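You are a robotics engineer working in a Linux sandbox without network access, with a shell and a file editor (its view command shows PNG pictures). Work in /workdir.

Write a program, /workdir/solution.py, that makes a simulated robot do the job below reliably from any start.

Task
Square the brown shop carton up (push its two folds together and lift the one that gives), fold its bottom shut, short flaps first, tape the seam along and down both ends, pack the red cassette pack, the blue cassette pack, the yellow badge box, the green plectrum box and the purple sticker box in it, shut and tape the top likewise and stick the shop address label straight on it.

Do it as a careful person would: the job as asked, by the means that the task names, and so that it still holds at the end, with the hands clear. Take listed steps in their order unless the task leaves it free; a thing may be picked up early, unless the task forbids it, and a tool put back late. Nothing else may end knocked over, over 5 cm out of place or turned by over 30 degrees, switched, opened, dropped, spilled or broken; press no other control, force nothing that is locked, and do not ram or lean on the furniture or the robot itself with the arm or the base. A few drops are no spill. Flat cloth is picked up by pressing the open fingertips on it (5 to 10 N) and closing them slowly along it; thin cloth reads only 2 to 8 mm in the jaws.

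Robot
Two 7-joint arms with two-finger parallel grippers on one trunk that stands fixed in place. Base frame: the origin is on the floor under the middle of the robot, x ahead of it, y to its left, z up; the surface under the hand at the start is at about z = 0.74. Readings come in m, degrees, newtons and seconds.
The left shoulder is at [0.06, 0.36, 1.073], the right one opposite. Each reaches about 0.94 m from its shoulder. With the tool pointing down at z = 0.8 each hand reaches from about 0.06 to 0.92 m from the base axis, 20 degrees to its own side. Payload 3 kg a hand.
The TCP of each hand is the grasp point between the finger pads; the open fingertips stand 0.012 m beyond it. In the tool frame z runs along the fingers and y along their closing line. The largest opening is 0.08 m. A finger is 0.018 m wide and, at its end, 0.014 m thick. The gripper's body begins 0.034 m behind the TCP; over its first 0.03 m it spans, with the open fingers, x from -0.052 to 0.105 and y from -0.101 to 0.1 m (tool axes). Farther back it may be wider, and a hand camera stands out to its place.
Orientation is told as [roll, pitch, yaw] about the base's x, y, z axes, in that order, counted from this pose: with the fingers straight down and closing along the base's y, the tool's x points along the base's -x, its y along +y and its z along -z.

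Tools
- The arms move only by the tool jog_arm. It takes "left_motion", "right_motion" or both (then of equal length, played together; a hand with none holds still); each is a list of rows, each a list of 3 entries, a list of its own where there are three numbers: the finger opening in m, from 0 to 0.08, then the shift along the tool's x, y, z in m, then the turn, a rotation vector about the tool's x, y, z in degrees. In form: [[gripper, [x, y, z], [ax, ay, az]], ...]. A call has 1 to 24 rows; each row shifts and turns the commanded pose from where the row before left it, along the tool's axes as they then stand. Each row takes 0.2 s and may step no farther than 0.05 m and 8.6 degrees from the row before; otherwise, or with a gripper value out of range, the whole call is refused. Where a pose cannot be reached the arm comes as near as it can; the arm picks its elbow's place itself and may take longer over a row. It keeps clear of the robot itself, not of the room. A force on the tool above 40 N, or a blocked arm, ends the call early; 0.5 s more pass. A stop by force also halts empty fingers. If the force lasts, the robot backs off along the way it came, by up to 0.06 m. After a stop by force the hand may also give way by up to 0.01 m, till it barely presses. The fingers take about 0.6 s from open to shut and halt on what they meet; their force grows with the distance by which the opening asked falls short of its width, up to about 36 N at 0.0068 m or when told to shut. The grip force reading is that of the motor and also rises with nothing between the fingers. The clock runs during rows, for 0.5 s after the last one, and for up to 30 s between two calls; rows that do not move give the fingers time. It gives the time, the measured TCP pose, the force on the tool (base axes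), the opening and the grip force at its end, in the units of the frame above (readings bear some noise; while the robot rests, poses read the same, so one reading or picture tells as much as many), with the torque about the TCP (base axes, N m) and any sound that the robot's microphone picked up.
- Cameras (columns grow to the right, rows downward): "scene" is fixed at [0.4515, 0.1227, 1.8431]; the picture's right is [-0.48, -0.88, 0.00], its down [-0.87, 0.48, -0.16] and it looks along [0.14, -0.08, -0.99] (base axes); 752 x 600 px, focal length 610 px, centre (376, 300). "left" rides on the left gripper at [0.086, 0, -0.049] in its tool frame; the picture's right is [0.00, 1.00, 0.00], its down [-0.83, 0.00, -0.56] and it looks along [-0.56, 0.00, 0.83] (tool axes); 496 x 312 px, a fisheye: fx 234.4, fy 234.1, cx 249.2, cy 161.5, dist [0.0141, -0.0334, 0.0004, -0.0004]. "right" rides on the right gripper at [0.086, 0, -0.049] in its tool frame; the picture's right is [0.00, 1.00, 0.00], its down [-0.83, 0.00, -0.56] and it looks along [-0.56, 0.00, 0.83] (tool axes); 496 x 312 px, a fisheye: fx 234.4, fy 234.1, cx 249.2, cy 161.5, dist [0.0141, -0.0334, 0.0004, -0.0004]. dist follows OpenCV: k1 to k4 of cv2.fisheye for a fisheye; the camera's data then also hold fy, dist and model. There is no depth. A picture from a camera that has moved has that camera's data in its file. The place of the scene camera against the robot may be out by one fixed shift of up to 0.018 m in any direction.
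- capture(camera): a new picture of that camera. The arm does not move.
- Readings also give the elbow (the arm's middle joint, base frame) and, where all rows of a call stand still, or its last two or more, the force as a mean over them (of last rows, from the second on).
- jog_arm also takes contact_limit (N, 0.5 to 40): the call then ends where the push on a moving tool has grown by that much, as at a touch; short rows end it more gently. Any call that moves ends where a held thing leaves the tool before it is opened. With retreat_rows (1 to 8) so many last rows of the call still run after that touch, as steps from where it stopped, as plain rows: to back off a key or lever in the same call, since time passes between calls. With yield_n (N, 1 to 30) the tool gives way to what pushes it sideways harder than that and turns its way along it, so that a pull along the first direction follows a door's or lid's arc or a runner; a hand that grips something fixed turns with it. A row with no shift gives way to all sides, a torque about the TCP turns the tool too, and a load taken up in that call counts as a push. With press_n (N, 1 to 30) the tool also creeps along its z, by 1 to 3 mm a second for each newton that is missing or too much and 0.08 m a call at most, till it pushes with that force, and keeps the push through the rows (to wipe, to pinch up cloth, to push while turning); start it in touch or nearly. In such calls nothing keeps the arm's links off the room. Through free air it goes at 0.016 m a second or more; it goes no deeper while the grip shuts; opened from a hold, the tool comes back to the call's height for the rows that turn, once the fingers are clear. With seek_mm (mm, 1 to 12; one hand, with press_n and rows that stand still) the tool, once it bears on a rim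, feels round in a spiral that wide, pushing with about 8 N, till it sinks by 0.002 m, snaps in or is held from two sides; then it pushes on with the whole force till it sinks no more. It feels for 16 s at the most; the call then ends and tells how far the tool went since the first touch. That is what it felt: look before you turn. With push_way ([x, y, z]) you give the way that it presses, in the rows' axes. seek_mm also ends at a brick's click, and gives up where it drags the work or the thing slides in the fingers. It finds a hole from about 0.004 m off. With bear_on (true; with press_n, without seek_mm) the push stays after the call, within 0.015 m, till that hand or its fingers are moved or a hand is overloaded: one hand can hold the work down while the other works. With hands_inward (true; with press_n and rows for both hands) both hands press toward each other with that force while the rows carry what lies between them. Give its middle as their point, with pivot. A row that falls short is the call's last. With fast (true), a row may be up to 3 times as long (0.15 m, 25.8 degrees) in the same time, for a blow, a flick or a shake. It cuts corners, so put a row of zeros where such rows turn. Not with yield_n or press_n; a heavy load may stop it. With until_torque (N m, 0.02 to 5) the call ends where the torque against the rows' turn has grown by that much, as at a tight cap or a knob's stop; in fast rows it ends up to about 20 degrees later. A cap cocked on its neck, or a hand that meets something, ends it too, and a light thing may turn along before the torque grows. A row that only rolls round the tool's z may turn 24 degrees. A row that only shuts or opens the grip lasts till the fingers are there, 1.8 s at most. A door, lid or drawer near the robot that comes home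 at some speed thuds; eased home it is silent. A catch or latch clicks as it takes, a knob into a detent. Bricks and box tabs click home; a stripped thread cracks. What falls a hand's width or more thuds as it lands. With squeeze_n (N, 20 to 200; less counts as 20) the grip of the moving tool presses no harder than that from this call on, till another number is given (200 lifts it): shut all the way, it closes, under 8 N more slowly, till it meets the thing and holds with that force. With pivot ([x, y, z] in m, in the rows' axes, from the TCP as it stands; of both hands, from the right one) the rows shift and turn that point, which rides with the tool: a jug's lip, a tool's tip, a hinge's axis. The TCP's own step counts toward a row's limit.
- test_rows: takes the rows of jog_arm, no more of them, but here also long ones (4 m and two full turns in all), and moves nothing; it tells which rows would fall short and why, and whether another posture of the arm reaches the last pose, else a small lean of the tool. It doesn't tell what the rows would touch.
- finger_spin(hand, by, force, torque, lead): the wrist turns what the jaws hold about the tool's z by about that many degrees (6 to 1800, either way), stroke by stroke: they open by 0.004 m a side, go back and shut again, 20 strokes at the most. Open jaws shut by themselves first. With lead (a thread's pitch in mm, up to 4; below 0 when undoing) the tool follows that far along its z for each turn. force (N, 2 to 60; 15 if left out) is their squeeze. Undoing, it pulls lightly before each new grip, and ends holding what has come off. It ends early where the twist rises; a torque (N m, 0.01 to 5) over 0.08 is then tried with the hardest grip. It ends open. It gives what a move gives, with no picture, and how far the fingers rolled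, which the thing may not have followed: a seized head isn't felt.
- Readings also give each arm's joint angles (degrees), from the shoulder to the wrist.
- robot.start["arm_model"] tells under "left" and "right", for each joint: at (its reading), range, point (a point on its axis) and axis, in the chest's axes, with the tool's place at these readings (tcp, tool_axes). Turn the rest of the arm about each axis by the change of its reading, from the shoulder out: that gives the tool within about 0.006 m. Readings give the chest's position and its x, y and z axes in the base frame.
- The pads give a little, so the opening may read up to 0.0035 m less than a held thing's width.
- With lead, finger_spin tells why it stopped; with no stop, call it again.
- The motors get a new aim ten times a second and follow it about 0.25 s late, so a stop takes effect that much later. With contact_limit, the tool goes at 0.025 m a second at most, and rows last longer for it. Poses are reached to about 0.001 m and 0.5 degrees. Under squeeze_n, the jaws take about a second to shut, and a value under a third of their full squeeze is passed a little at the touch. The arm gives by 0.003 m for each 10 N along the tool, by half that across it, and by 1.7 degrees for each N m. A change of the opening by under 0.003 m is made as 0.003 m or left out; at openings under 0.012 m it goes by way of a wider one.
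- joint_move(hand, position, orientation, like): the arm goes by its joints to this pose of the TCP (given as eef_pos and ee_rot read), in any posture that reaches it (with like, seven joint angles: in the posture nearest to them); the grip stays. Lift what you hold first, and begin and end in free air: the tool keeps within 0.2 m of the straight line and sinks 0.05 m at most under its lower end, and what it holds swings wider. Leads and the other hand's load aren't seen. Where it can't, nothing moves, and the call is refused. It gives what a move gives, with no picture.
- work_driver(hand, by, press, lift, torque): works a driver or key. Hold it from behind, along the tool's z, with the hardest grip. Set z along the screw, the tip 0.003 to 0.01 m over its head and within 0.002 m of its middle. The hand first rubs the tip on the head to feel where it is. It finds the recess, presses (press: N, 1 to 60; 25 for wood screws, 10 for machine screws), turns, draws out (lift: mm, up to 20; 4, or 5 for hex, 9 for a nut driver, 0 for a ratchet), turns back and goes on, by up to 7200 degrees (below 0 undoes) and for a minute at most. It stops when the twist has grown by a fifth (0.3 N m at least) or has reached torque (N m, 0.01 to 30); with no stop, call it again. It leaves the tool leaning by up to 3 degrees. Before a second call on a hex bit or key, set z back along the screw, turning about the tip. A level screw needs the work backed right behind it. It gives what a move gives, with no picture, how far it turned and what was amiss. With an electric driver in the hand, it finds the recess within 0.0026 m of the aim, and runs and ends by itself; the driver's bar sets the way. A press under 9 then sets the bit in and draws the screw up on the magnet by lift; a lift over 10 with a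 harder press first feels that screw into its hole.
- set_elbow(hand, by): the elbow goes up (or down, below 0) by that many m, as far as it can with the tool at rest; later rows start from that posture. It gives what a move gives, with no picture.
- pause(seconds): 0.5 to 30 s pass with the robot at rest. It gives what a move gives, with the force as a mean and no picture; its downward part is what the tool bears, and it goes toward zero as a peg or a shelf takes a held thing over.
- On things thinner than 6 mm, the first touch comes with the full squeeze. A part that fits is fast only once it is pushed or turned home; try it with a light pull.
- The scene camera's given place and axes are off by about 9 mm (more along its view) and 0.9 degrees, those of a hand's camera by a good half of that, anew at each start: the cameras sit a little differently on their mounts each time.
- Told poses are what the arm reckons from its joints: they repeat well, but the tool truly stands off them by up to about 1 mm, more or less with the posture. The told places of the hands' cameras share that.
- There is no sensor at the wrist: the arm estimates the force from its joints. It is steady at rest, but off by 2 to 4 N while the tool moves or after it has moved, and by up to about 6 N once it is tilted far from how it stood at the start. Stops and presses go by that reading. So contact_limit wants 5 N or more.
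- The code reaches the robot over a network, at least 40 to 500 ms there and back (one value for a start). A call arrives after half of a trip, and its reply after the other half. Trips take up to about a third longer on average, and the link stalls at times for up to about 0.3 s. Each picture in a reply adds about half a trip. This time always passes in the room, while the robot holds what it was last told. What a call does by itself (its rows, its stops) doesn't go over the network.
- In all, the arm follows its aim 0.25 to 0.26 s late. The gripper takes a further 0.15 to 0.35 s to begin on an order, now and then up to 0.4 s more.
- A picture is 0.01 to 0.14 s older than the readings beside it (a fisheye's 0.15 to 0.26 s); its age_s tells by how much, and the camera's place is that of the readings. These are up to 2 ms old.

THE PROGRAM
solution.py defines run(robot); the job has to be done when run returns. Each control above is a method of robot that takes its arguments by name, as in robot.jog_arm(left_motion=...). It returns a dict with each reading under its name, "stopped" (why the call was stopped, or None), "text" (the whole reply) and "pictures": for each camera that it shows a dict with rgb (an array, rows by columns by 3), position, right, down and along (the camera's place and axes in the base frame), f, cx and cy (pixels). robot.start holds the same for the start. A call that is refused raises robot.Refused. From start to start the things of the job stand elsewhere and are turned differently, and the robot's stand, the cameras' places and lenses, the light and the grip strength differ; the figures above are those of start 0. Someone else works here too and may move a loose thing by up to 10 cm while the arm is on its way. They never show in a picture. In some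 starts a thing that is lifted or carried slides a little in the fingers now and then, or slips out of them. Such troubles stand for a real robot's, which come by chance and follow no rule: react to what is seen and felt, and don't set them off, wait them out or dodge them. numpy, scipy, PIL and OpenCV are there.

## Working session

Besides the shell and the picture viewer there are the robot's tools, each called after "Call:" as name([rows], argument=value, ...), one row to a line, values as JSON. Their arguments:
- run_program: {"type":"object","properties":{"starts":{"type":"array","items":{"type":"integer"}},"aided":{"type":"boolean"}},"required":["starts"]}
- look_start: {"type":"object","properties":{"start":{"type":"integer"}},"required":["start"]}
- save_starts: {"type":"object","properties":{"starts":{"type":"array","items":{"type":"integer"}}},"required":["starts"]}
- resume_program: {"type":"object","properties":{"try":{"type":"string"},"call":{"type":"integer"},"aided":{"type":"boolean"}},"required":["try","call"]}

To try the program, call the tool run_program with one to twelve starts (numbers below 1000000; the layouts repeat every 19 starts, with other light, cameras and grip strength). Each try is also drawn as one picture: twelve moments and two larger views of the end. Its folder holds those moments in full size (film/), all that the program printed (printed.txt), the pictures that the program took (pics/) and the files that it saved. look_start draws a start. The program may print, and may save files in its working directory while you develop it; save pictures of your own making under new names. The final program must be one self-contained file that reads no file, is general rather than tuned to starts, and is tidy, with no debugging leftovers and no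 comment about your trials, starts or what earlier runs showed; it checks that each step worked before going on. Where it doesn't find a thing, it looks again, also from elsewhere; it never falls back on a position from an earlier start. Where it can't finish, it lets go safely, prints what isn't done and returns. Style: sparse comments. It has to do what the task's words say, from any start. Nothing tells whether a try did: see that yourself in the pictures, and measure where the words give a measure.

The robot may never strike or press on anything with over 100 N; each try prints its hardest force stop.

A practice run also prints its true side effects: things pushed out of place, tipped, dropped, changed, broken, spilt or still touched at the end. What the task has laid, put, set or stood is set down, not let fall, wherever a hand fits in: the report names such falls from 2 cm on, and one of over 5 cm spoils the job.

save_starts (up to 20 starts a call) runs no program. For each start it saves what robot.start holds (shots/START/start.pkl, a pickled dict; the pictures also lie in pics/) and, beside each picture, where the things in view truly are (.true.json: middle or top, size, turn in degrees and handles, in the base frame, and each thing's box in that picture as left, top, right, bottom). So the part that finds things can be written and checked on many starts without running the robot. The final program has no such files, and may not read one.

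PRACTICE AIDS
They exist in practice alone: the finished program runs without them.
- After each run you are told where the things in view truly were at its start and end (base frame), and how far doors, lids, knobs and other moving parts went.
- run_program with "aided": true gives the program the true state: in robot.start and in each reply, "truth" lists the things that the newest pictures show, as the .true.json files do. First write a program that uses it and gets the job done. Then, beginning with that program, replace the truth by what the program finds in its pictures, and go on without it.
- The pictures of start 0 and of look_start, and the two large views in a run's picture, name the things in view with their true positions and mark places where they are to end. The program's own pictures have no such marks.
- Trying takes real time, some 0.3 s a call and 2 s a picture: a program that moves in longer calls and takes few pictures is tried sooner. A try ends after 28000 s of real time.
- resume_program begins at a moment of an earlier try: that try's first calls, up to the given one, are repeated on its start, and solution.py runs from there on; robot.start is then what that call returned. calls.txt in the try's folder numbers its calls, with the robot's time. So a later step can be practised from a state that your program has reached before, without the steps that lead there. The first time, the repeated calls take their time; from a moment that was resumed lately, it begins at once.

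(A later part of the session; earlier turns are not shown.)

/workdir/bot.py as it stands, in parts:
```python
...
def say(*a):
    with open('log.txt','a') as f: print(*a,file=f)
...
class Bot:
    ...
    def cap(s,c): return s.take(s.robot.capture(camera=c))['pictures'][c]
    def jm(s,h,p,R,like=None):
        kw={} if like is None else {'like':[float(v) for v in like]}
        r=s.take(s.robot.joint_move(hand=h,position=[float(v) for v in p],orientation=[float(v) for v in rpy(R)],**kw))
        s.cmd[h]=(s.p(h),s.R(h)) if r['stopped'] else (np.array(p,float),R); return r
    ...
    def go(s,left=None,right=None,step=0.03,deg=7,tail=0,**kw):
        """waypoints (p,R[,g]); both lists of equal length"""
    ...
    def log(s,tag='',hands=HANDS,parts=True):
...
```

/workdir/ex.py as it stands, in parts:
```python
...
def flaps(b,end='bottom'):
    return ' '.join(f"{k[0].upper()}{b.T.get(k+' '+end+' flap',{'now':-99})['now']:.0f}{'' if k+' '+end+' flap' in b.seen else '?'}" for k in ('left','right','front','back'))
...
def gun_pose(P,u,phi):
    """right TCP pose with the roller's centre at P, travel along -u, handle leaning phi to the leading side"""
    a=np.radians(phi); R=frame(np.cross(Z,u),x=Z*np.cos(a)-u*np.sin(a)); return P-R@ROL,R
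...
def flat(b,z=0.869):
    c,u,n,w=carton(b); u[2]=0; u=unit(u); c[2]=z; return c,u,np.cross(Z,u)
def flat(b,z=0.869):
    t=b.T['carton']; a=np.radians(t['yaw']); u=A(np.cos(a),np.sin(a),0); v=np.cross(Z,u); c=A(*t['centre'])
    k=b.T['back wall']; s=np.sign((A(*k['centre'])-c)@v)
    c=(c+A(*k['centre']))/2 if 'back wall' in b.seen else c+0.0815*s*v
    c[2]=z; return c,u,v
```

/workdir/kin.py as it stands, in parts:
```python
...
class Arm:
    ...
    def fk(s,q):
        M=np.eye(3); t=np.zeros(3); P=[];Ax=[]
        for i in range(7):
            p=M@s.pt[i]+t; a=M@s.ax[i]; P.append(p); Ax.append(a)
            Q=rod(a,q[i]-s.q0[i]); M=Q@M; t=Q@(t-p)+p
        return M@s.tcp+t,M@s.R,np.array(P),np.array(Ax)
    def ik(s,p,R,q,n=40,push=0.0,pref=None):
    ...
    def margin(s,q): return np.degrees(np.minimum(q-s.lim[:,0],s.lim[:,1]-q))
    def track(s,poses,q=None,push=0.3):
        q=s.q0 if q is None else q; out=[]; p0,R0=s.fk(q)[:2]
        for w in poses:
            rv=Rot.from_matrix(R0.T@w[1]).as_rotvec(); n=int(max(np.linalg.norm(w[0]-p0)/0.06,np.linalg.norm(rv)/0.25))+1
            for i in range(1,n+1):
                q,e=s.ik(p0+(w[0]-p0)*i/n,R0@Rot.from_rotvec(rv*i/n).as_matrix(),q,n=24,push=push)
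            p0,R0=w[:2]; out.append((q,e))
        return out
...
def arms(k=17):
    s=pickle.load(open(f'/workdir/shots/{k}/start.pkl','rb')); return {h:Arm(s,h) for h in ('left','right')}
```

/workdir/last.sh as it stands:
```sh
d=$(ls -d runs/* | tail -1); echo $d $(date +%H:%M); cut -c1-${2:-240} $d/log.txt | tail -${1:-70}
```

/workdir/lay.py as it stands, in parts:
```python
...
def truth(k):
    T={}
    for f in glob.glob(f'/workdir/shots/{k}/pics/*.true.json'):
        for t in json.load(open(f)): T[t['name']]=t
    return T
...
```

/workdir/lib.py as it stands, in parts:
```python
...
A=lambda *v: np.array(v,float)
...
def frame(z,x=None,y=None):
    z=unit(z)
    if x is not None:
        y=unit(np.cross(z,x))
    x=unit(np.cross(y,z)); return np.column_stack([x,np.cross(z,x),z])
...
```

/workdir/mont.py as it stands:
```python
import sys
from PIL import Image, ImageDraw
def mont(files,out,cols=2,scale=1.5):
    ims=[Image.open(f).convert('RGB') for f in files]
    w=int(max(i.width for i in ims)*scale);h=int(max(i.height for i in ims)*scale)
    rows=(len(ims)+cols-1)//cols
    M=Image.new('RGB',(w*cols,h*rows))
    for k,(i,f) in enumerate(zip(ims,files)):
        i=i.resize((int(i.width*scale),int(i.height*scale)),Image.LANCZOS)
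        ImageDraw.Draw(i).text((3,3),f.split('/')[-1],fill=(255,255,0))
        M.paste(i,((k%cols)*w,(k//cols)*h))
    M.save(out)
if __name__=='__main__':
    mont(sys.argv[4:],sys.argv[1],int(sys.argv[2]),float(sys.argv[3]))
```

View /workdir/v/a.png

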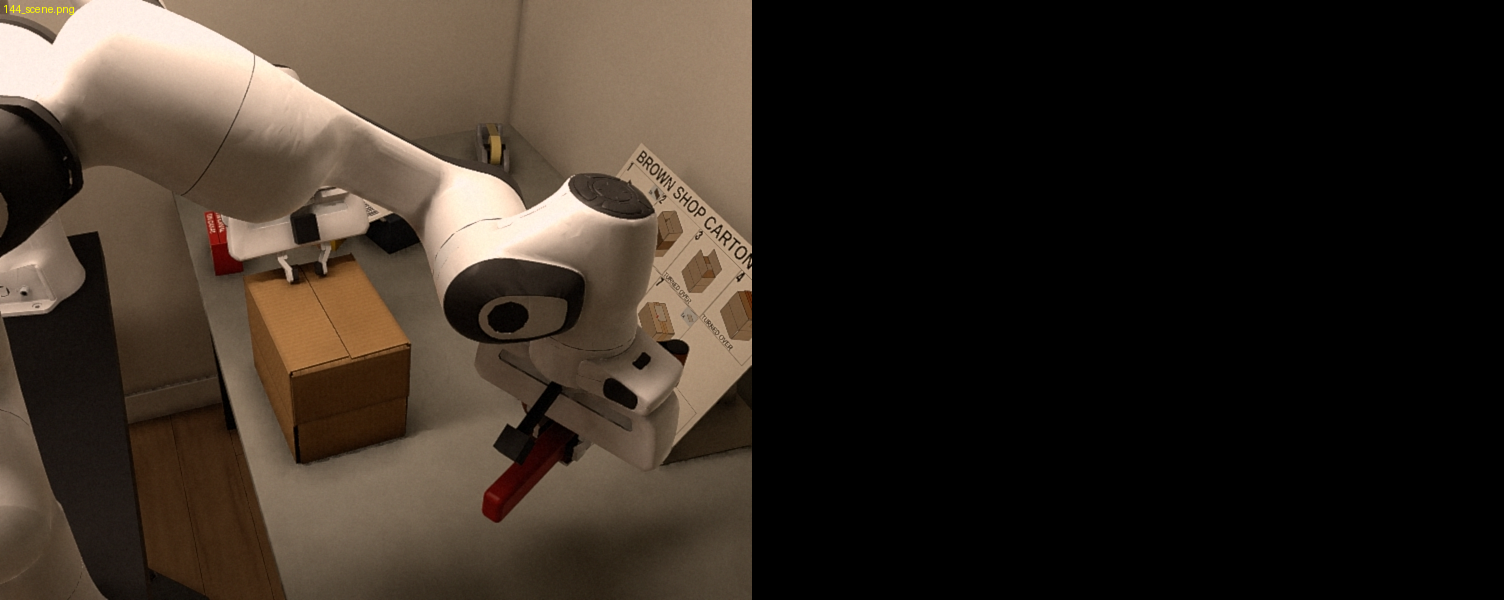

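```bash
cd /workdir; sed -i "s/for t in json.load(open(f)): T/for t in json.load(open(f))['things']: T/" lay.py; python3 lay.py && echo ok
```

```text
ok
```

View /workdir/v/a.png

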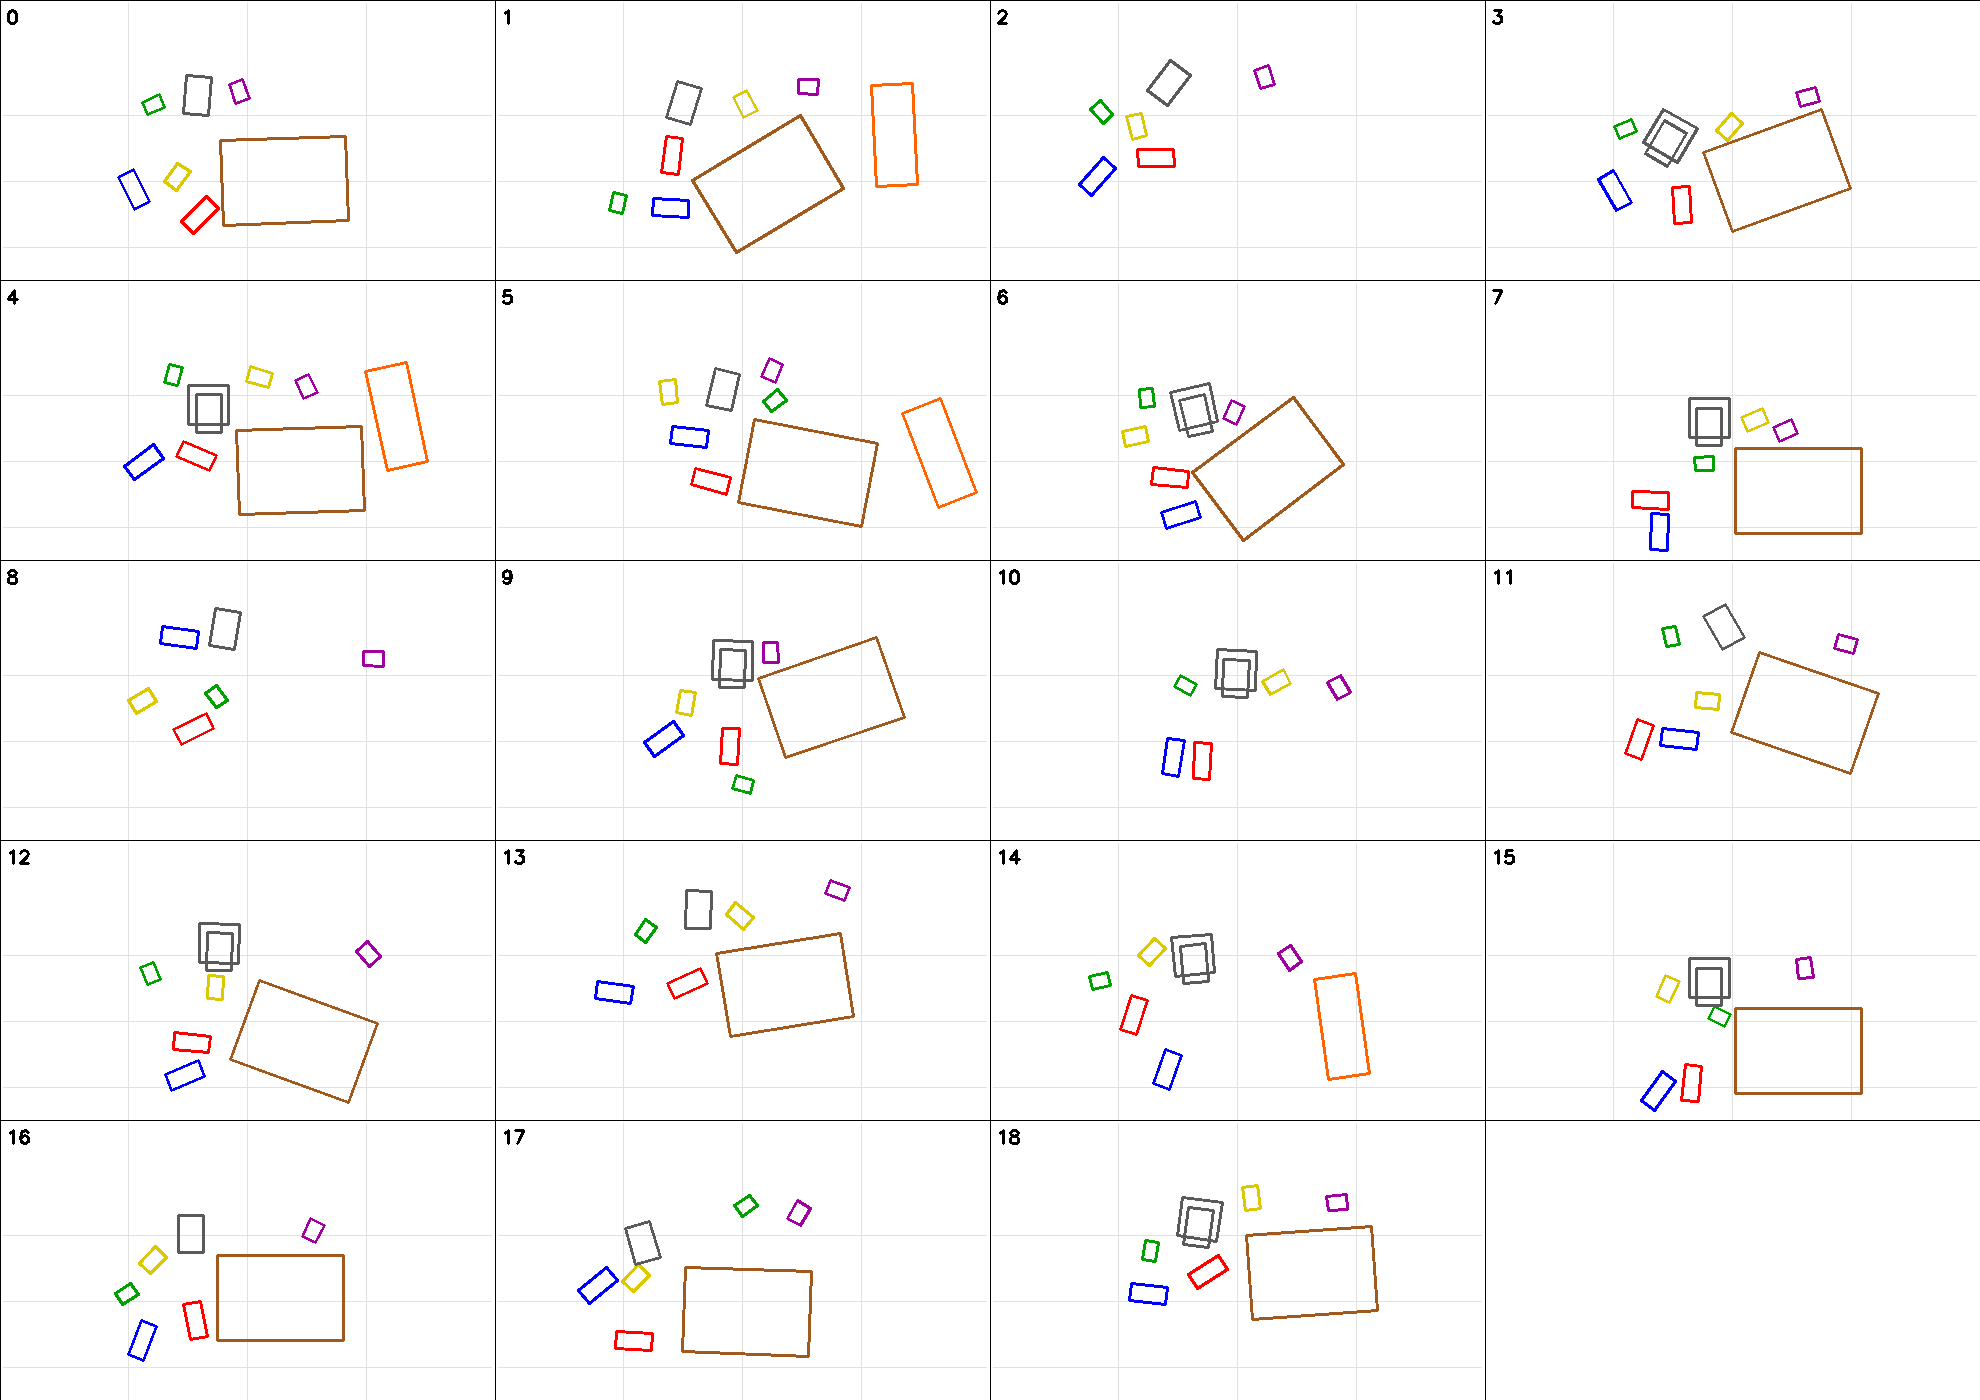

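```bash
cd /workdir
cat > t1.py <<'E'
from kin import *
from ex import gun_pose
ar=arms(17)['right']
rng=np.random.default_rng(0)
def path(c,yaw,ph0=8):
    u=A(np.cos(np.radians(yaw)),np.sin(np.radians(yaw)),0)
    return [gun_pose(c+s*u+h*Z,u,p) for s,h,p in [(0.135,0.1,ph0),(0.135,0,ph0),(0.125,0.06,ph0),(0,0.06,20),(-0.125,0.06,55),(-0.125,0,55),(-0.125,0,30)]]
P=path(A(0.46,-0.078,0.869),-87)
S=[]
for i in range(40):
    q=rng.uniform(*ar.lim.T); q,e=ar.ik(*P[0],q,n=60,push=0.3)
    if e<1e-3 and not any(np.abs(q-s).max()<0.5 for s in S): S.append(q)
for q in S:
    out=ar.track(P,q); print(np.degrees(q).round().astype(int),'elbow',ar.fk(q)[2][3].round(2),[f'j{ar.margin(x).argmin()+1}:{ar.margin(x).min():.0f}'+('!' if e>2e-3 else '') for x,e in out])
E
python3 t1.py
```

```text
[-110   62  131  170 -148   61  -73] elbow [ 0.03 -0.62  1.27] ['j4:4', 'j4:1', 'j4:3', 'j4:19', 'j3:48', 'j3:48', 'j4:45']
[  80  -77  -62  172 -154   71  -89] elbow [ 0.08 -0.67  1.18] ['j4:4', 'j4:1', 'j4:5', 'j4:21', 'j4:55', 'j5:54', 'j4:43']
[  20  -42    3  164 -146   37  -34] elbow [-0.08 -0.41  1.36] ['j4:10', 'j4:4', 'j4:8', 'j4:22', 'j5:43', 'j5:41', 'j4:42']
[  49  -47  -27  167 -145   49  -55] elbow [-0.03 -0.52  1.34] ['j4:7', 'j4:3', 'j4:6', 'j4:21', 'j5:51', 'j5:49', 'j4:43']
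[ 157   56 -131  159 -164   21   16] elbow [-0.13 -0.21  1.29] ['j5:0', 'j4:10', 'j5:4', 'j1:19', 'j6:0!', 'j2:0!', 'j2:0!']
[-38 -85  75 159 164  21  82] elbow [-0.14 -0.1   1.12] ['j5:0', 'j2:0!', 'j5:0!', 'j2:9', 'j6:0!', 'j6:0!', 'j6:7']
[ 142   85 -104  159  164   21   83] elbow [-0.14 -0.1   1.12] ['j5:0', 'j2:0!', 'j5:0!', 'j2:9', 'j6:0!', 'j6:0!', 'j6:7']
```

```bash
cd /workdir; cat > solution.py <<'E'
import sys; sys.path.insert(0,'/workdir')
from ex import *
def run(robot):
    b=Bot(robot); b.g['right']=0.0
    st=lambda t:(b.log(t,parts=False),say('   ',flaps(b),b.T['carton']['centre'],b.T['carton']['yaw'],b.r['right_wrist_torque']))
    b.go(left=(b.cmd['left'][0]+A(0.04,0.09,-0.002),None),step=0.008,tail=2); b.cap('scene'); st('dragged')
    c,u,v=flat(b); say(c,u)
    G=lambda s,h,phi:gun_pose(c+s*u+h*Z,u,phi)
    b.jm('right',*G(0.16,0.08,-5),like=[20,-30,10,155,-140,45,-45]); st('gun'); say(b.r['right_joint angles'])
    b.go(right=G(0.14,0.003,-5),step=0.02); st('near'); b.cap('scene')
    for s in [0.128,0.125,0.122,0.120]:
        b.go(right=G(s,0.003,-5),step=0.005,tail=2); st(f's{s}')
    for h in [0.025,0.051]:
        b.go(right=G(0.120,h,-5),step=0.005,tail=2); st(f'h{h}')
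    b.cap('scene')
    r=0.008
    b.go(right=[G(0.113+r*np.cos(a),0.051+r*np.sin(a),-5) for a in np.radians([30,60,90])],step=0.004,tail=2); st('corner')
    for s in [0.09,0.06]:
        b.go(right=G(s,0.051+r,-5),step=0.005,tail=2); st(f's{s}')
    b.cap('scene'); b.cap('left'); say(list(b.T))
E
```

```text
(no output)
```

Call:
resume_program(try="033_start17", call=111, aided=true)

```text
start 17: the program crashed; ended at 192 s after 3 calls; force stops 0; side effects: shop gun is still touched; picture: runs/035_start17/film.png
truly, at the start (base frame, m): brown shop carton middle [0.472, 0.066, 0.742], turned -92.0 degrees; red cassette pack middle [0.381, 0.33, 0.775], turned -93.0 degrees; brown shop carton inside top [0.43, 0.068, 0.823], turned -92.0 degrees; blue cassette pack middle [0.549, 0.438, 0.775], turned 129.0 degrees; yellow badge box middle [0.57, 0.323, 0.757], turned 136.0 degrees; green plectrum box middle [0.79, -0.01, 0.753], turned 125.0 degrees; purple sticker box middle [0.768, -0.171, 0.755], turned -30.0 degrees; shop address label middle [0.677, 0.302, 0.815], turned -74.0 degrees; brown shop carton back top flap middle [0.555, -0.097, 0.751], turned to 0.0 degrees (shut 90.0, open 0.0); brown shop carton back wall middle [0.466, -0.094, 0.751], turned to 178.0 degrees (shut 90.0, open 0.0); brown shop carton right top flap middle [0.55, -0.127, 0.745], turned to -0.0 degrees (shut 90.0, open 0.0); brown shop carton right wall middle [0.465, -0.124, 0.745], turned to 2.0 degrees (shut 90.0, open 0.0); brown shop carton front top flap middle [0.561, 0.063, 0.742], turned to 0.0 degrees (shut 90.0, open 0.0); brown shop carton left top flap middle [0.558, 0.093, 0.748], turned to 0.0 degrees (shut 90.0, open 0.0); brown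 shop carton left wall middle [0.473, 0.096, 0.748], turned to 2.0 degrees (shut 90.0, open 0.0); brown shop carton back bottom flap middle [0.377, -0.09, 0.751], turned to 0.0 degrees (shut 90.0, open 0.0)
truly, at the end (base frame, m): brown shop carton middle [0.41, -0.062, 0.854], turned -5.0 degrees; red cassette pack middle [0.381, 0.33, 0.775], turned -93.0 degrees; brown shop carton inside top [0.495, -0.027, 0.854], turned -5.0 degrees; blue cassette pack middle [0.549, 0.438, 0.775], turned 129.0 degrees; yellow badge box middle [0.57, 0.323, 0.757], turned 136.0 degrees; green plectrum box middle [0.79, -0.01, 0.753], turned 125.0 degrees; purple sticker box middle [0.768, -0.171, 0.755], turned -30.0 degrees; shop address label middle [0.677, 0.302, 0.815], turned -74.0 degrees; red tape gun middle [0.62, -0.436, 1.018], turned 29.0 degrees; brown shop carton right bottom flap middle [0.495, -0.023, 0.925], turned to 87.2 degrees (shut 90.0, open 0.0); brown shop carton front bottom flap middle [0.447, 0.009, 0.854], turned to 50.9 degrees (shut 90.0, open 0.0); brown shop carton back bottom flap middle [0.548, 0.001, 0.854], turned to 50.8 degrees (shut 90.0, open 0.0); brown shop carton right wall middle [0.491, -0.069, 0.965], turned to 89.9 degrees (shut 90.0, open 0.0); brown shop carton left bottom flap middle [0.495, -0.023, 0.782], turned to 87.2 degrees (shut 90.0, open 0.0); brown shop carton back wall middle [0.573, -0.076, 0.853], turned to 90.1 degrees (shut 90.0, open 0.0); brown shop carton left wall middle [0.491, -0.069, 0.742], turned to 89.9 degrees (shut 90.0, open 0.0)
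truly, parts that move: brown shop carton back top flap turns from 90 (shut) to 0 (open) degrees: 0 at the start, 0 to 0 on the way, 0 at the end; brown shop carton back wall turns from 90 (shut) to 0 (open) degrees: 178 at the start, 90.1 to 178 on the way, 90.1 at the end; brown shop carton right top flap turns from 90 (shut) to 0 (open) degrees: -0 at the start, -0 to 0.1 on the way, 0.1 at the end; brown shop carton right wall turns from 90 (shut) to 0 (open) degrees: 2 at the start, 2 to 89.9 on the way, 89.9 at the end; brown shop carton front top flap turns from 90 (shut) to 0 (open) degrees: 0 at the start, 0 to 0 on the way, 0 at the end; brown shop carton left top flap turns from 90 (shut) to 0 (open) degrees: 0 at the start, 0 to 0 on the way, -0 at the end; brown shop carton left wall turns from 90 (shut) to 0 (open) degrees: 2 at the start, 2 to 89.9 on the way, 89.9 at the end; brown shop carton back bottom flap turns from 90 (shut) to 0 (open) degrees: 0 at the start, 0 to 90.3 on the way, 50.8 at the end
Traceback (most recent call last):
  File "solution.py", line 9, in run
    b.jm('right',*G(0.16,0.08,-5),like=[20,-30,10,155,-140,45,-45]); st('gun'); say(b.r['right_joint angles'])
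    ~~~~^^^^^^^^^^^^^^^^^^^^^^^^^^^^^^^^^^^^^^^^^^^^^^^^^^^^^^^^^^^
  File "/workdir/bot.py", line 23, in jm
    r=s.take(s.robot.joint_move(hand=h,position=[float(v) for v in p],orientation=[float(v) for v in rpy(R)],**kw))
             ~~~~~~~~~~~~~~~~~~^^^^^^^^^^^^^^^^^^^^^^^^^^^^^^^^^^^^^^^^^^^^^^^^^^^^^^^^^^^^^^^^^^^^^^^^^^^^^^^^^^^
Refused: it found no way there; nothing moved
```

```bash
cd /workdir; ./last.sh 70 260; d=$(ls -d runs/* | tail -1); tail -1 $d/calls.txt; python3 mont.py v/a.png 2 1.0 $(ls $d/pics/*.png | tail -4)
```

```text
runs/035_start17 23:30
   off left 0.0092 []
192.0 dragged |L 494,86,922 F-1,-0,1 w29 |R 599,-468,1019 F-1,0,-5 w22
    L87 R87 F51 B51 [0.41, -0.062, 0.854] -5.0 [-0.45, -0.08, 0.07]
[ 0.4915 -0.069   0.869 ] [ 0.9961947  -0.08715574  0.        ]
113 192.1 s capture
```

View /workdir/v/a.png

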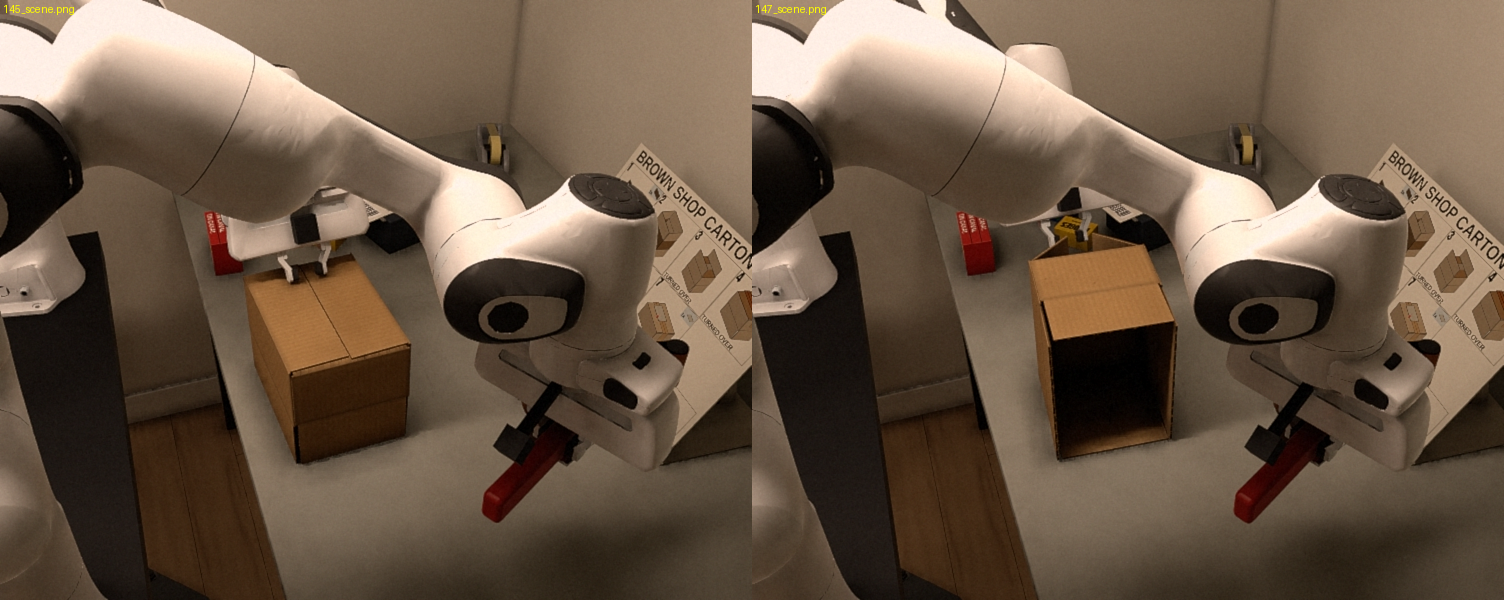

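```bash
cd /workdir; cat > solution.py <<'E'
import sys; sys.path.insert(0,'/workdir')
from ex import *
def run(robot):
    b=Bot(robot); b.g['right']=0.0
    st=lambda t:(b.log(t,parts=False),say('   ',flaps(b),b.T['carton']['centre'],b.T['carton']['yaw'],b.r['right_wrist_torque']))
    c,u,v=flat(b); say(c,u)
    G=lambda s,h,phi:gun_pose(c+s*u+h*Z,u,phi)
    ph=8
    b.jm('right',*G(0.135,0.1,ph),like=[20,-42,3,164,-146,37,-34]); st('gun'); say(b.r['right_joint angles'])
    b.go(right=G(0.135,0.003,ph),step=0.02); st('near'); b.cap('scene')
    for s in [0.128,0.125,0.122,0.120]:
        b.go(right=G(s,0.003,ph),step=0.005,tail=2); st(f's{s}')
    for h in [0.025,0.051]:
        b.go(right=G(0.120,h,ph),step=0.005,tail=2); st(f'h{h}')
    b.cap('scene')
    r=0.008
    b.go(right=[G(0.113+r*np.cos(a),0.051+r*np.sin(a),ph) for a in np.radians([30,60,90])],step=0.004,tail=2); st('corner')
    for s in [0.09,0.06]:
        b.go(right=G(s,0.051+r,ph),step=0.005,tail=2); st(f's{s}')
    b.cap('scene'); b.cap('left'); say(list(b.T))
E
```

```text
(no output)
```

Call:
resume_program(try="033_start17", call=111, aided=true)

```text
start 17: the program ran to its end; ended at 211 s after 15 calls; force stops 0; side effects: shop carton back bottom is still touched; shop carton front bottom is still touched; shop gun is still touched; picture: runs/036_start17/film.png
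truly, at the start (base frame, m): brown shop carton middle [0.472, 0.066, 0.742], turned -92.0 degrees; red cassette pack middle [0.381, 0.33, 0.775], turned -93.0 degrees; brown shop carton inside top [0.43, 0.068, 0.823], turned -92.0 degrees; blue cassette pack middle [0.549, 0.438, 0.775], turned 129.0 degrees; yellow badge box middle [0.57, 0.323, 0.757], turned 136.0 degrees; green plectrum box middle [0.79, -0.01, 0.753], turned 125.0 degrees; purple sticker box middle [0.768, -0.171, 0.755], turned -30.0 degrees; shop address label middle [0.677, 0.302, 0.815], turned -74.0 degrees; brown shop carton back top flap middle [0.555, -0.097, 0.751], turned to 0.0 degrees (shut 90.0, open 0.0); brown shop carton back wall middle [0.466, -0.094, 0.751], turned to 178.0 degrees (shut 90.0, open 0.0); brown shop carton right top flap middle [0.55, -0.127, 0.745], turned to -0.0 degrees (shut 90.0, open 0.0); brown shop carton right wall middle [0.465, -0.124, 0.745], turned to 2.0 degrees (shut 90.0, open 0.0); brown shop carton front top flap middle [0.561, 0.063, 0.742], turned to 0.0 degrees (shut 90.0, open 0.0); brown shop carton left top flap middle [0.558, 0.093, 0.748], turned to 0.0 degrees (shut 90.0, open 0.0); brown shop carton left wall middle [0.473, 0.096, 0.748], turned to 2.0 degrees (shut 90.0, open 0.0); brown shop carton back bottom flap middle [0.377, -0.09, 0.751], turned to 0.0 degrees (shut 90.0, open 0.0)
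truly, at the end (base frame, m): brown shop carton middle [0.377, -0.08, 0.869], turned -87.0 degrees; brown shop carton inside top [0.459, -0.075, 0.911], turned -87.0 degrees; green plectrum box middle [0.79, -0.01, 0.753], turned 125.0 degrees; purple sticker box middle [0.768, -0.171, 0.755], turned -30.0 degrees; shop address label middle [0.677, 0.302, 0.815], turned -74.0 degrees; brown shop carton left bottom flap middle [0.453, -0.007, 0.913], turned to 90.0 degrees (shut 90.0, open 0.0); red tape gun middle [0.462, -0.168, 1.078], turned -83.0 degrees; brown shop carton left wall middle [0.453, 0.033, 0.869], turned to 87.8 degrees (shut 90.0, open 0.0); brown shop carton front bottom flap middle [0.418, -0.078, 0.917], turned to 90.3 degrees (shut 90.0, open 0.0); brown shop carton back bottom flap middle [0.5, -0.079, 0.917], turned to 90.3 degrees (shut 90.0, open 0.0); brown shop carton back wall middle [0.541, -0.076, 0.869], turned to 92.2 degrees (shut 90.0, open 0.0); brown shop carton right bottom flap middle [0.465, -0.149, 0.913], turned to 90.0 degrees (shut 90.0, open 0.0); brown shop carton left top flap middle [0.453, 0.033, 0.784], turned to -0.0 degrees (shut 90.0, open 0.0); brown shop carton front top flap middle [0.378, -0.08, 0.78], turned to 0.3 degrees (shut 90.0, open 0.0); brown shop carton back top flap middle [0.54, -0.076, 0.78], turned to 1.9 degrees (shut 90.0, open 0.0); brown shop carton right wall middle [0.466, -0.19, 0.869], turned to 87.8 degrees (shut 90.0, open 0.0)
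truly, parts that move: brown shop carton back top flap turns from 90 (shut) to 0 (open) degrees: 0 at the start, 0 to 1.9 on the way, 1.9 at the end; brown shop carton back wall turns from 90 (shut) to 0 (open) degrees: 178 at the start, 92.2 to 178 on the way, 92.2 at the end; brown shop carton right top flap turns from 90 (shut) to 0 (open) degrees: -0 at the start, -0 to -0 on the way, -0 at the end; brown shop carton right wall turns from 90 (shut) to 0 (open) degrees: 2 at the start, 2 to 87.8 on the way, 87.8 at the end; brown shop carton front top flap turns from 90 (shut) to 0 (open) degrees: 0 at the start, 0 to 0.3 on the way, 0.3 at the end; brown shop carton left top flap turns from 90 (shut) to 0 (open) degrees: 0 at the start, 0 to 0 on the way, -0 at the end; brown shop carton left wall turns from 90 (shut) to 0 (open) degrees: 2 at the start, 2 to 87.8 on the way, 87.8 at the end; brown shop carton back bottom flap turns from 90 (shut) to 0 (open) degrees: 0 at the start, 0 to 90.3 on the way, 90.3 at the end
```

```bash
cd /workdir; ./last.sh 70 260; d=$(ls -d runs/* | tail -1); tail -1 $d/calls.txt; python3 mont.py v/a.png 2 1.0 $(ls $d/pics/*.png | tail -4)
```

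```text
runs/036_start17 23:32
[ 0.4595 -0.078   0.869 ] [ 0.05233596 -0.99862953  0.        ]
193.5 gun |L 455,-4,933 F-2,2,21 w28 |R 465,-221,1148 F2,-2,-4 w22
    L90 R90 F90 B90 [0.377, -0.08, 0.869] -87.0 [0.08, -0.47, 0.46]
[20.3, -41.8, 3.0, 164.3, -146.1, 36.8, -34.2]
195.1 near |L 455,-4,933 F-2,2,22 w28 |R 464,-222,1050 F2,-1,-2 w22
    L90 R90 F90 B90 [0.377, -0.08, 0.869] -87.0 [0.11, -0.49, 0.58]
196.7 s0.128 |L 455,-4,933 F-1,2,21 w28 |R 464,-215,1050 F2,-2,-3 w22
    L90 R90 F90 B90 [0.377, -0.08, 0.869] -87.0 [0.25, -0.6, 0.64]
197.9 s0.125 |L 455,-4,933 F-2,2,22 w28 |R 464,-212,1051 F1,-3,-2 w22 heard: rip
    L90 R90 F90 B90 [0.377, -0.08, 0.869] -87.0 [0.04, -0.43, 0.59]
199.1 s0.122 |L 455,-4,933 F-1,2,22 w28 |R 464,-210,1050 F2,-5,-3 w22
    L90 R90 F90 B90 [0.377, -0.08, 0.869] -87.0 [-0.5, -0.54, 0.44]
200.3 s0.12 |L 456,-4,933 F-2,2,21 w28 |R 464,-207,1050 F2,-5,-3 w22
    L90 R90 F90 B90 [0.377, -0.08, 0.869] -87.0 [-0.63, -0.64, 0.48]
202.3 h0.025 |L 456,-4,933 F-1,2,21 w28 |R 463,-207,1072 F2,-5,-4 w22
    L90 R90 F90 B90 [0.377, -0.08, 0.869] -87.0 [-0.6, -0.49, 0.38]
204.5 h0.051 |L 455,-4,933 F-1,2,21 w28 |R 463,-207,1099 F2,-3,-2 w22
    L90 R90 F90 B90 [0.377, -0.08, 0.869] -87.0 [-0.29, -0.41, 0.48]
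206.2 corner |L 456,-4,933 F-1,2,21 w28 |R 463,-200,1108 F2,-4,-0 w22 heard: rip
    L90 R90 F90 B90 [0.377, -0.08, 0.869] -87.0 [-0.49, -0.8, 0.32]
208.2 s0.09 |L 455,-4,933 F-1,2,21 w28 |R 462,-176,1109 F2,-2,4 w22
    L90 R90 F90 B90 [0.377, -0.08, 0.869] -87.0 [-0.05, -0.5, 0.36]
210.4 s0.06 |L 455,-4,933 F-2,2,21 w28 |R 460,-146,1109 F2,-3,3 w22 heard: rip
    L90 R90 F90 B90 [0.377, -0.08, 0.869] -87.0 [-0.11, -0.65, 0.67]
['carton', 'red cassette pack', 'inside', 'blue cassette pack', 'yellow badge box', 'green plectrum box', 'purple sticker box', 'shop address label', 'left bottom flap', 'red tape gun', 'left wall', 'front bottom flap', 'back bottom flap', 'back wall', 'right 
126 210.7 s capture
```

View /workdir/v/a.png

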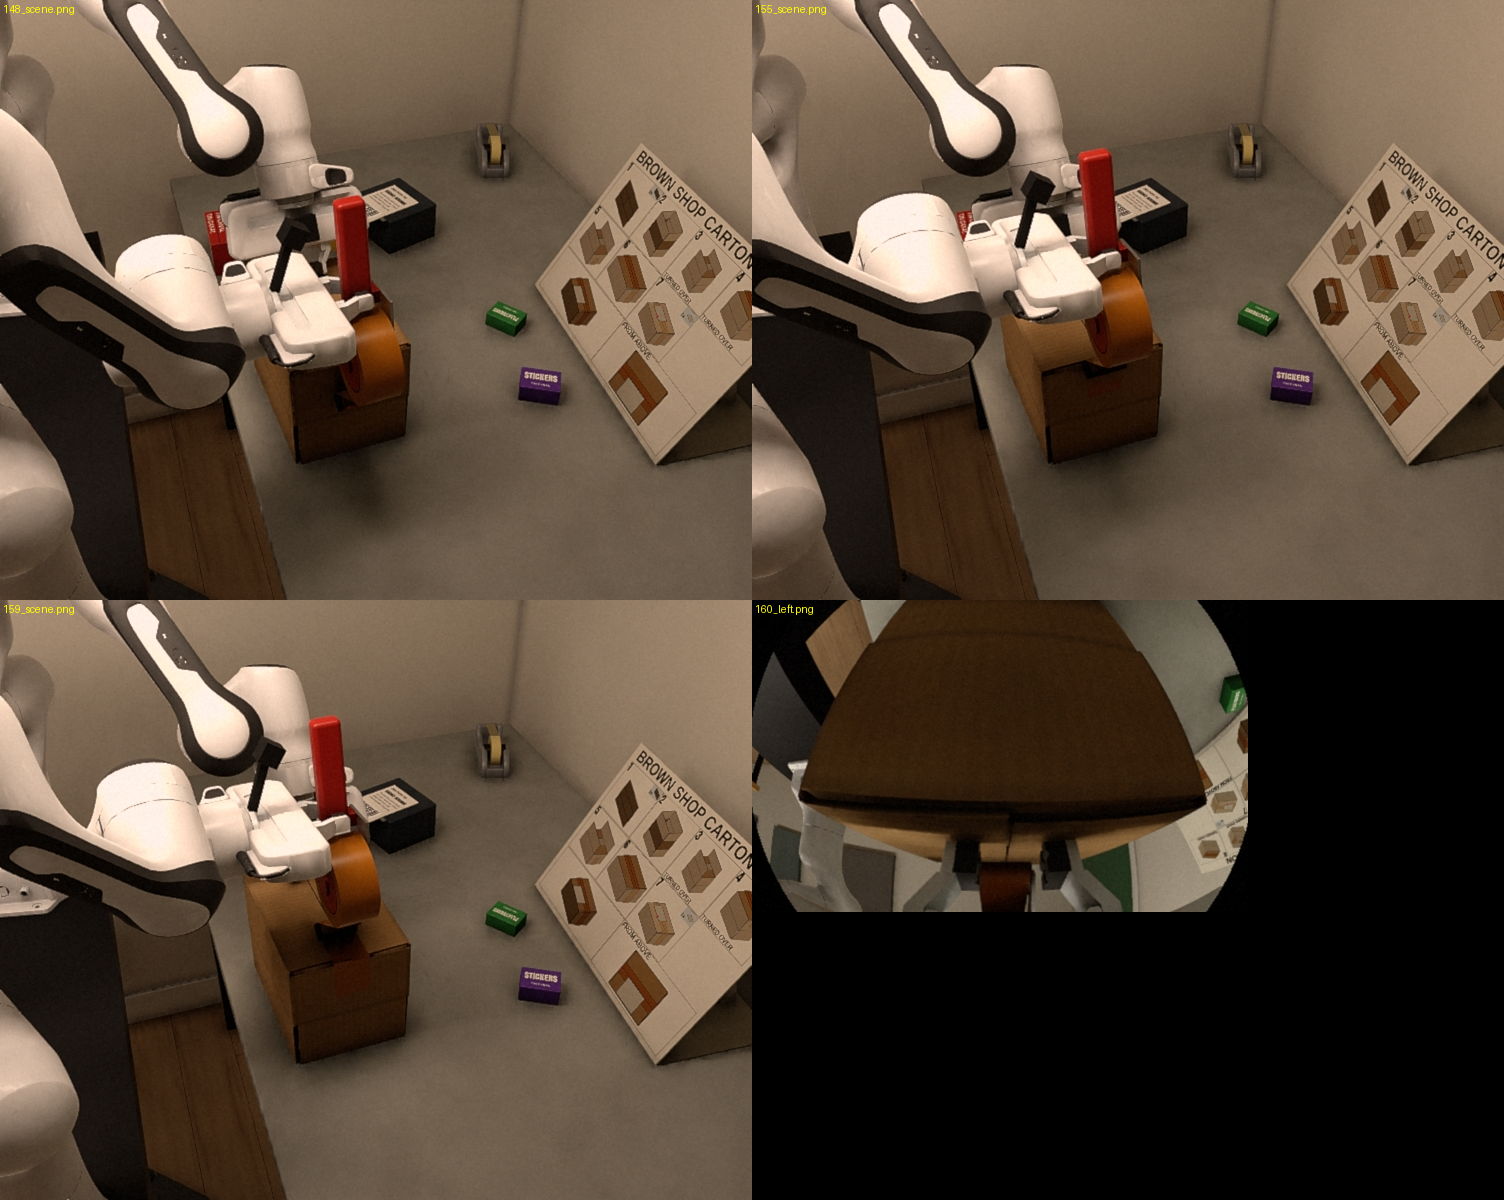

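```bash
cd /workdir
cat > solution.py <<'E'
import sys; sys.path.insert(0,'/workdir')
from ex import *
def run(robot):
    b=Bot(robot); b.g['right']=0.0
    st=lambda t:(b.log(t,parts=False),say('   ',flaps(b),b.T['carton']['centre'],b.T['carton']['yaw'],b.T['carton']['tilt'],b.r['right_wrist_torque']))
    c,u,v=flat(b); say(c,u)
    G=lambda s,h,phi:gun_pose(c+s*u+h*Z,u,phi)
    r=0.008
    b.go(right=G(0.04,0.051+r,8),step=0.005,tail=2); st('s.04')
    p,R=b.cmd['left']
    b.go(left=(p+0.012*Z,R),step=0.004,tail=2); st('left up')
    b.go(left=[(p+0.03*Z,R),(p+0.08*Z-0.08*u,R),(p+0.1*Z-0.4*u+0.15*v,frame(u-0.5*v-0.35*Z,x=Z),0.08)],step=0.03); st('left away'); b.cap('left')
    for s,ph in [(0.0,20),(-0.05,40),(-0.1,55),(-0.113,55)]:
        b.go(right=G(s,0.051+r,ph),step=0.006,deg=3,tail=2); st(f's{s}')
    b.cap('left')
    for a,r in [(120,0.009),(150,0.010),(180,0.0115)]:
        a=np.radians(a); b.go(right=G(-0.113+r*np.cos(a),0.051+r*np.sin(a),55),step=0.004,tail=2); st('corner')
    for h in [0.035,0.02,0.003]:
        b.go(right=G(-0.113-r,h,55),step=0.005,tail=2); st(f'h{h}')
    b.cap('left')
    for ph in [45,38,30,22]:
        b.go(right=G(-0.113-r-0.002,0.003,ph),step=0.005,deg=3,tail=2); st(f'ph{ph}')
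    b.cap('left')
    for d in [0.01,0.03,0.06]:
        b.go(right=G(-0.113-r-d,0.003,22),step=0.005,tail=2); st(f'd{d}')
    b.cap('left'); b.cap('scene')
E
```

```text
(no output)
```

Call:
resume_program(try="036_start17", call=126, aided=true)

```text
start 17: the program ran to its end; ended at 259 s after 27 calls; force stops 0; side effects: shop gun is still touched; picture: runs/037_start17/film.png
truly, at the start (base frame, m): brown shop carton middle [0.472, 0.066, 0.742], turned -92.0 degrees; red cassette pack middle [0.381, 0.33, 0.775], turned -93.0 degrees; brown shop carton inside top [0.43, 0.068, 0.823], turned -92.0 degrees; blue cassette pack middle [0.549, 0.438, 0.775], turned 129.0 degrees; yellow badge box middle [0.57, 0.323, 0.757], turned 136.0 degrees; green plectrum box middle [0.79, -0.01, 0.753], turned 125.0 degrees; purple sticker box middle [0.768, -0.171, 0.755], turned -30.0 degrees; shop address label middle [0.677, 0.302, 0.815], turned -74.0 degrees; brown shop carton back top flap middle [0.555, -0.097, 0.751], turned to 0.0 degrees (shut 90.0, open 0.0); brown shop carton back wall middle [0.466, -0.094, 0.751], turned to 178.0 degrees (shut 90.0, open 0.0); brown shop carton right top flap middle [0.55, -0.127, 0.745], turned to -0.0 degrees (shut 90.0, open 0.0); brown shop carton right wall middle [0.465, -0.124, 0.745], turned to 2.0 degrees (shut 90.0, open 0.0); brown shop carton front top flap middle [0.561, 0.063, 0.742], turned to 0.0 degrees (shut 90.0, open 0.0); brown shop carton left top flap middle [0.558, 0.093, 0.748], turned to 0.0 degrees (shut 90.0, open 0.0); brown shop carton left wall middle [0.473, 0.096, 0.748], turned to 2.0 degrees (shut 90.0, open 0.0); brown shop carton back bottom flap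 middle [0.377, -0.09, 0.751], turned to 0.0 degrees (shut 90.0, open 0.0)
truly, at the end (base frame, m): brown shop carton middle [0.377, -0.093, 0.869], turned -86.0 degrees; red cassette pack middle [0.381, 0.33, 0.775], turned -93.0 degrees; brown shop carton inside top [0.459, -0.087, 0.911], turned -86.0 degrees; blue cassette pack middle [0.549, 0.438, 0.775], turned 129.0 degrees; yellow badge box middle [0.57, 0.323, 0.757], turned 136.0 degrees; green plectrum box middle [0.79, -0.01, 0.753], turned 125.0 degrees; purple sticker box middle [0.768, -0.171, 0.755], turned -30.0 degrees; shop address label middle [0.677, 0.302, 0.815], turned -74.0 degrees; red tape gun middle [0.447, 0.112, 1.018], turned -88.0 degrees; brown shop carton left bottom flap middle [0.452, -0.019, 0.913], turned to 90.0 degrees (shut 90.0, open 0.0); brown shop carton left wall middle [0.451, 0.022, 0.869], turned to 87.8 degrees (shut 90.0, open 0.0); brown shop carton front bottom flap middle [0.418, -0.09, 0.917], turned to 90.3 degrees (shut 90.0, open 0.0); brown shop carton back bottom flap middle [0.5, -0.09, 0.917], turned to 90.3 degrees (shut 90.0, open 0.0); brown shop carton left top flap middle [0.451, 0.022, 0.784], turned to -0.0 degrees (shut 90.0, open 0.0); label feeder middle [0.702, 0.31, 0.777], turned -74.0 degrees; brown shop carton back wall middle [0.541, -0.087, 0.869], turned to 92.2 degrees (shut 90.0, open 0.0)
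truly, parts that move: brown shop carton back top flap turns from 90 (shut) to 0 (open) degrees: 0 at the start, 0 to 0 on the way, 0 at the end; brown shop carton back wall turns from 90 (shut) to 0 (open) degrees: 178 at the start, 92.2 to 178 on the way, 92.2 at the end; brown shop carton right top flap turns from 90 (shut) to 0 (open) degrees: -0 at the start, -0 to -0 on the way, -0 at the end; brown shop carton right wall turns from 90 (shut) to 0 (open) degrees: 2 at the start, 2 to 87.8 on the way, 87.8 at the end; brown shop carton front top flap turns from 90 (shut) to 0 (open) degrees: 0 at the start, 0 to 0 on the way, 0 at the end; brown shop carton left top flap turns from 90 (shut) to 0 (open) degrees: 0 at the start, 0 to 0 on the way, -0 at the end; brown shop carton left wall turns from 90 (shut) to 0 (open) degrees: 2 at the start, 2 to 87.8 on the way, 87.8 at the end; brown shop carton back bottom flap turns from 90 (shut) to 0 (open) degrees: 0 at the start, 0 to 90.3 on the way, 90.3 at the end
```

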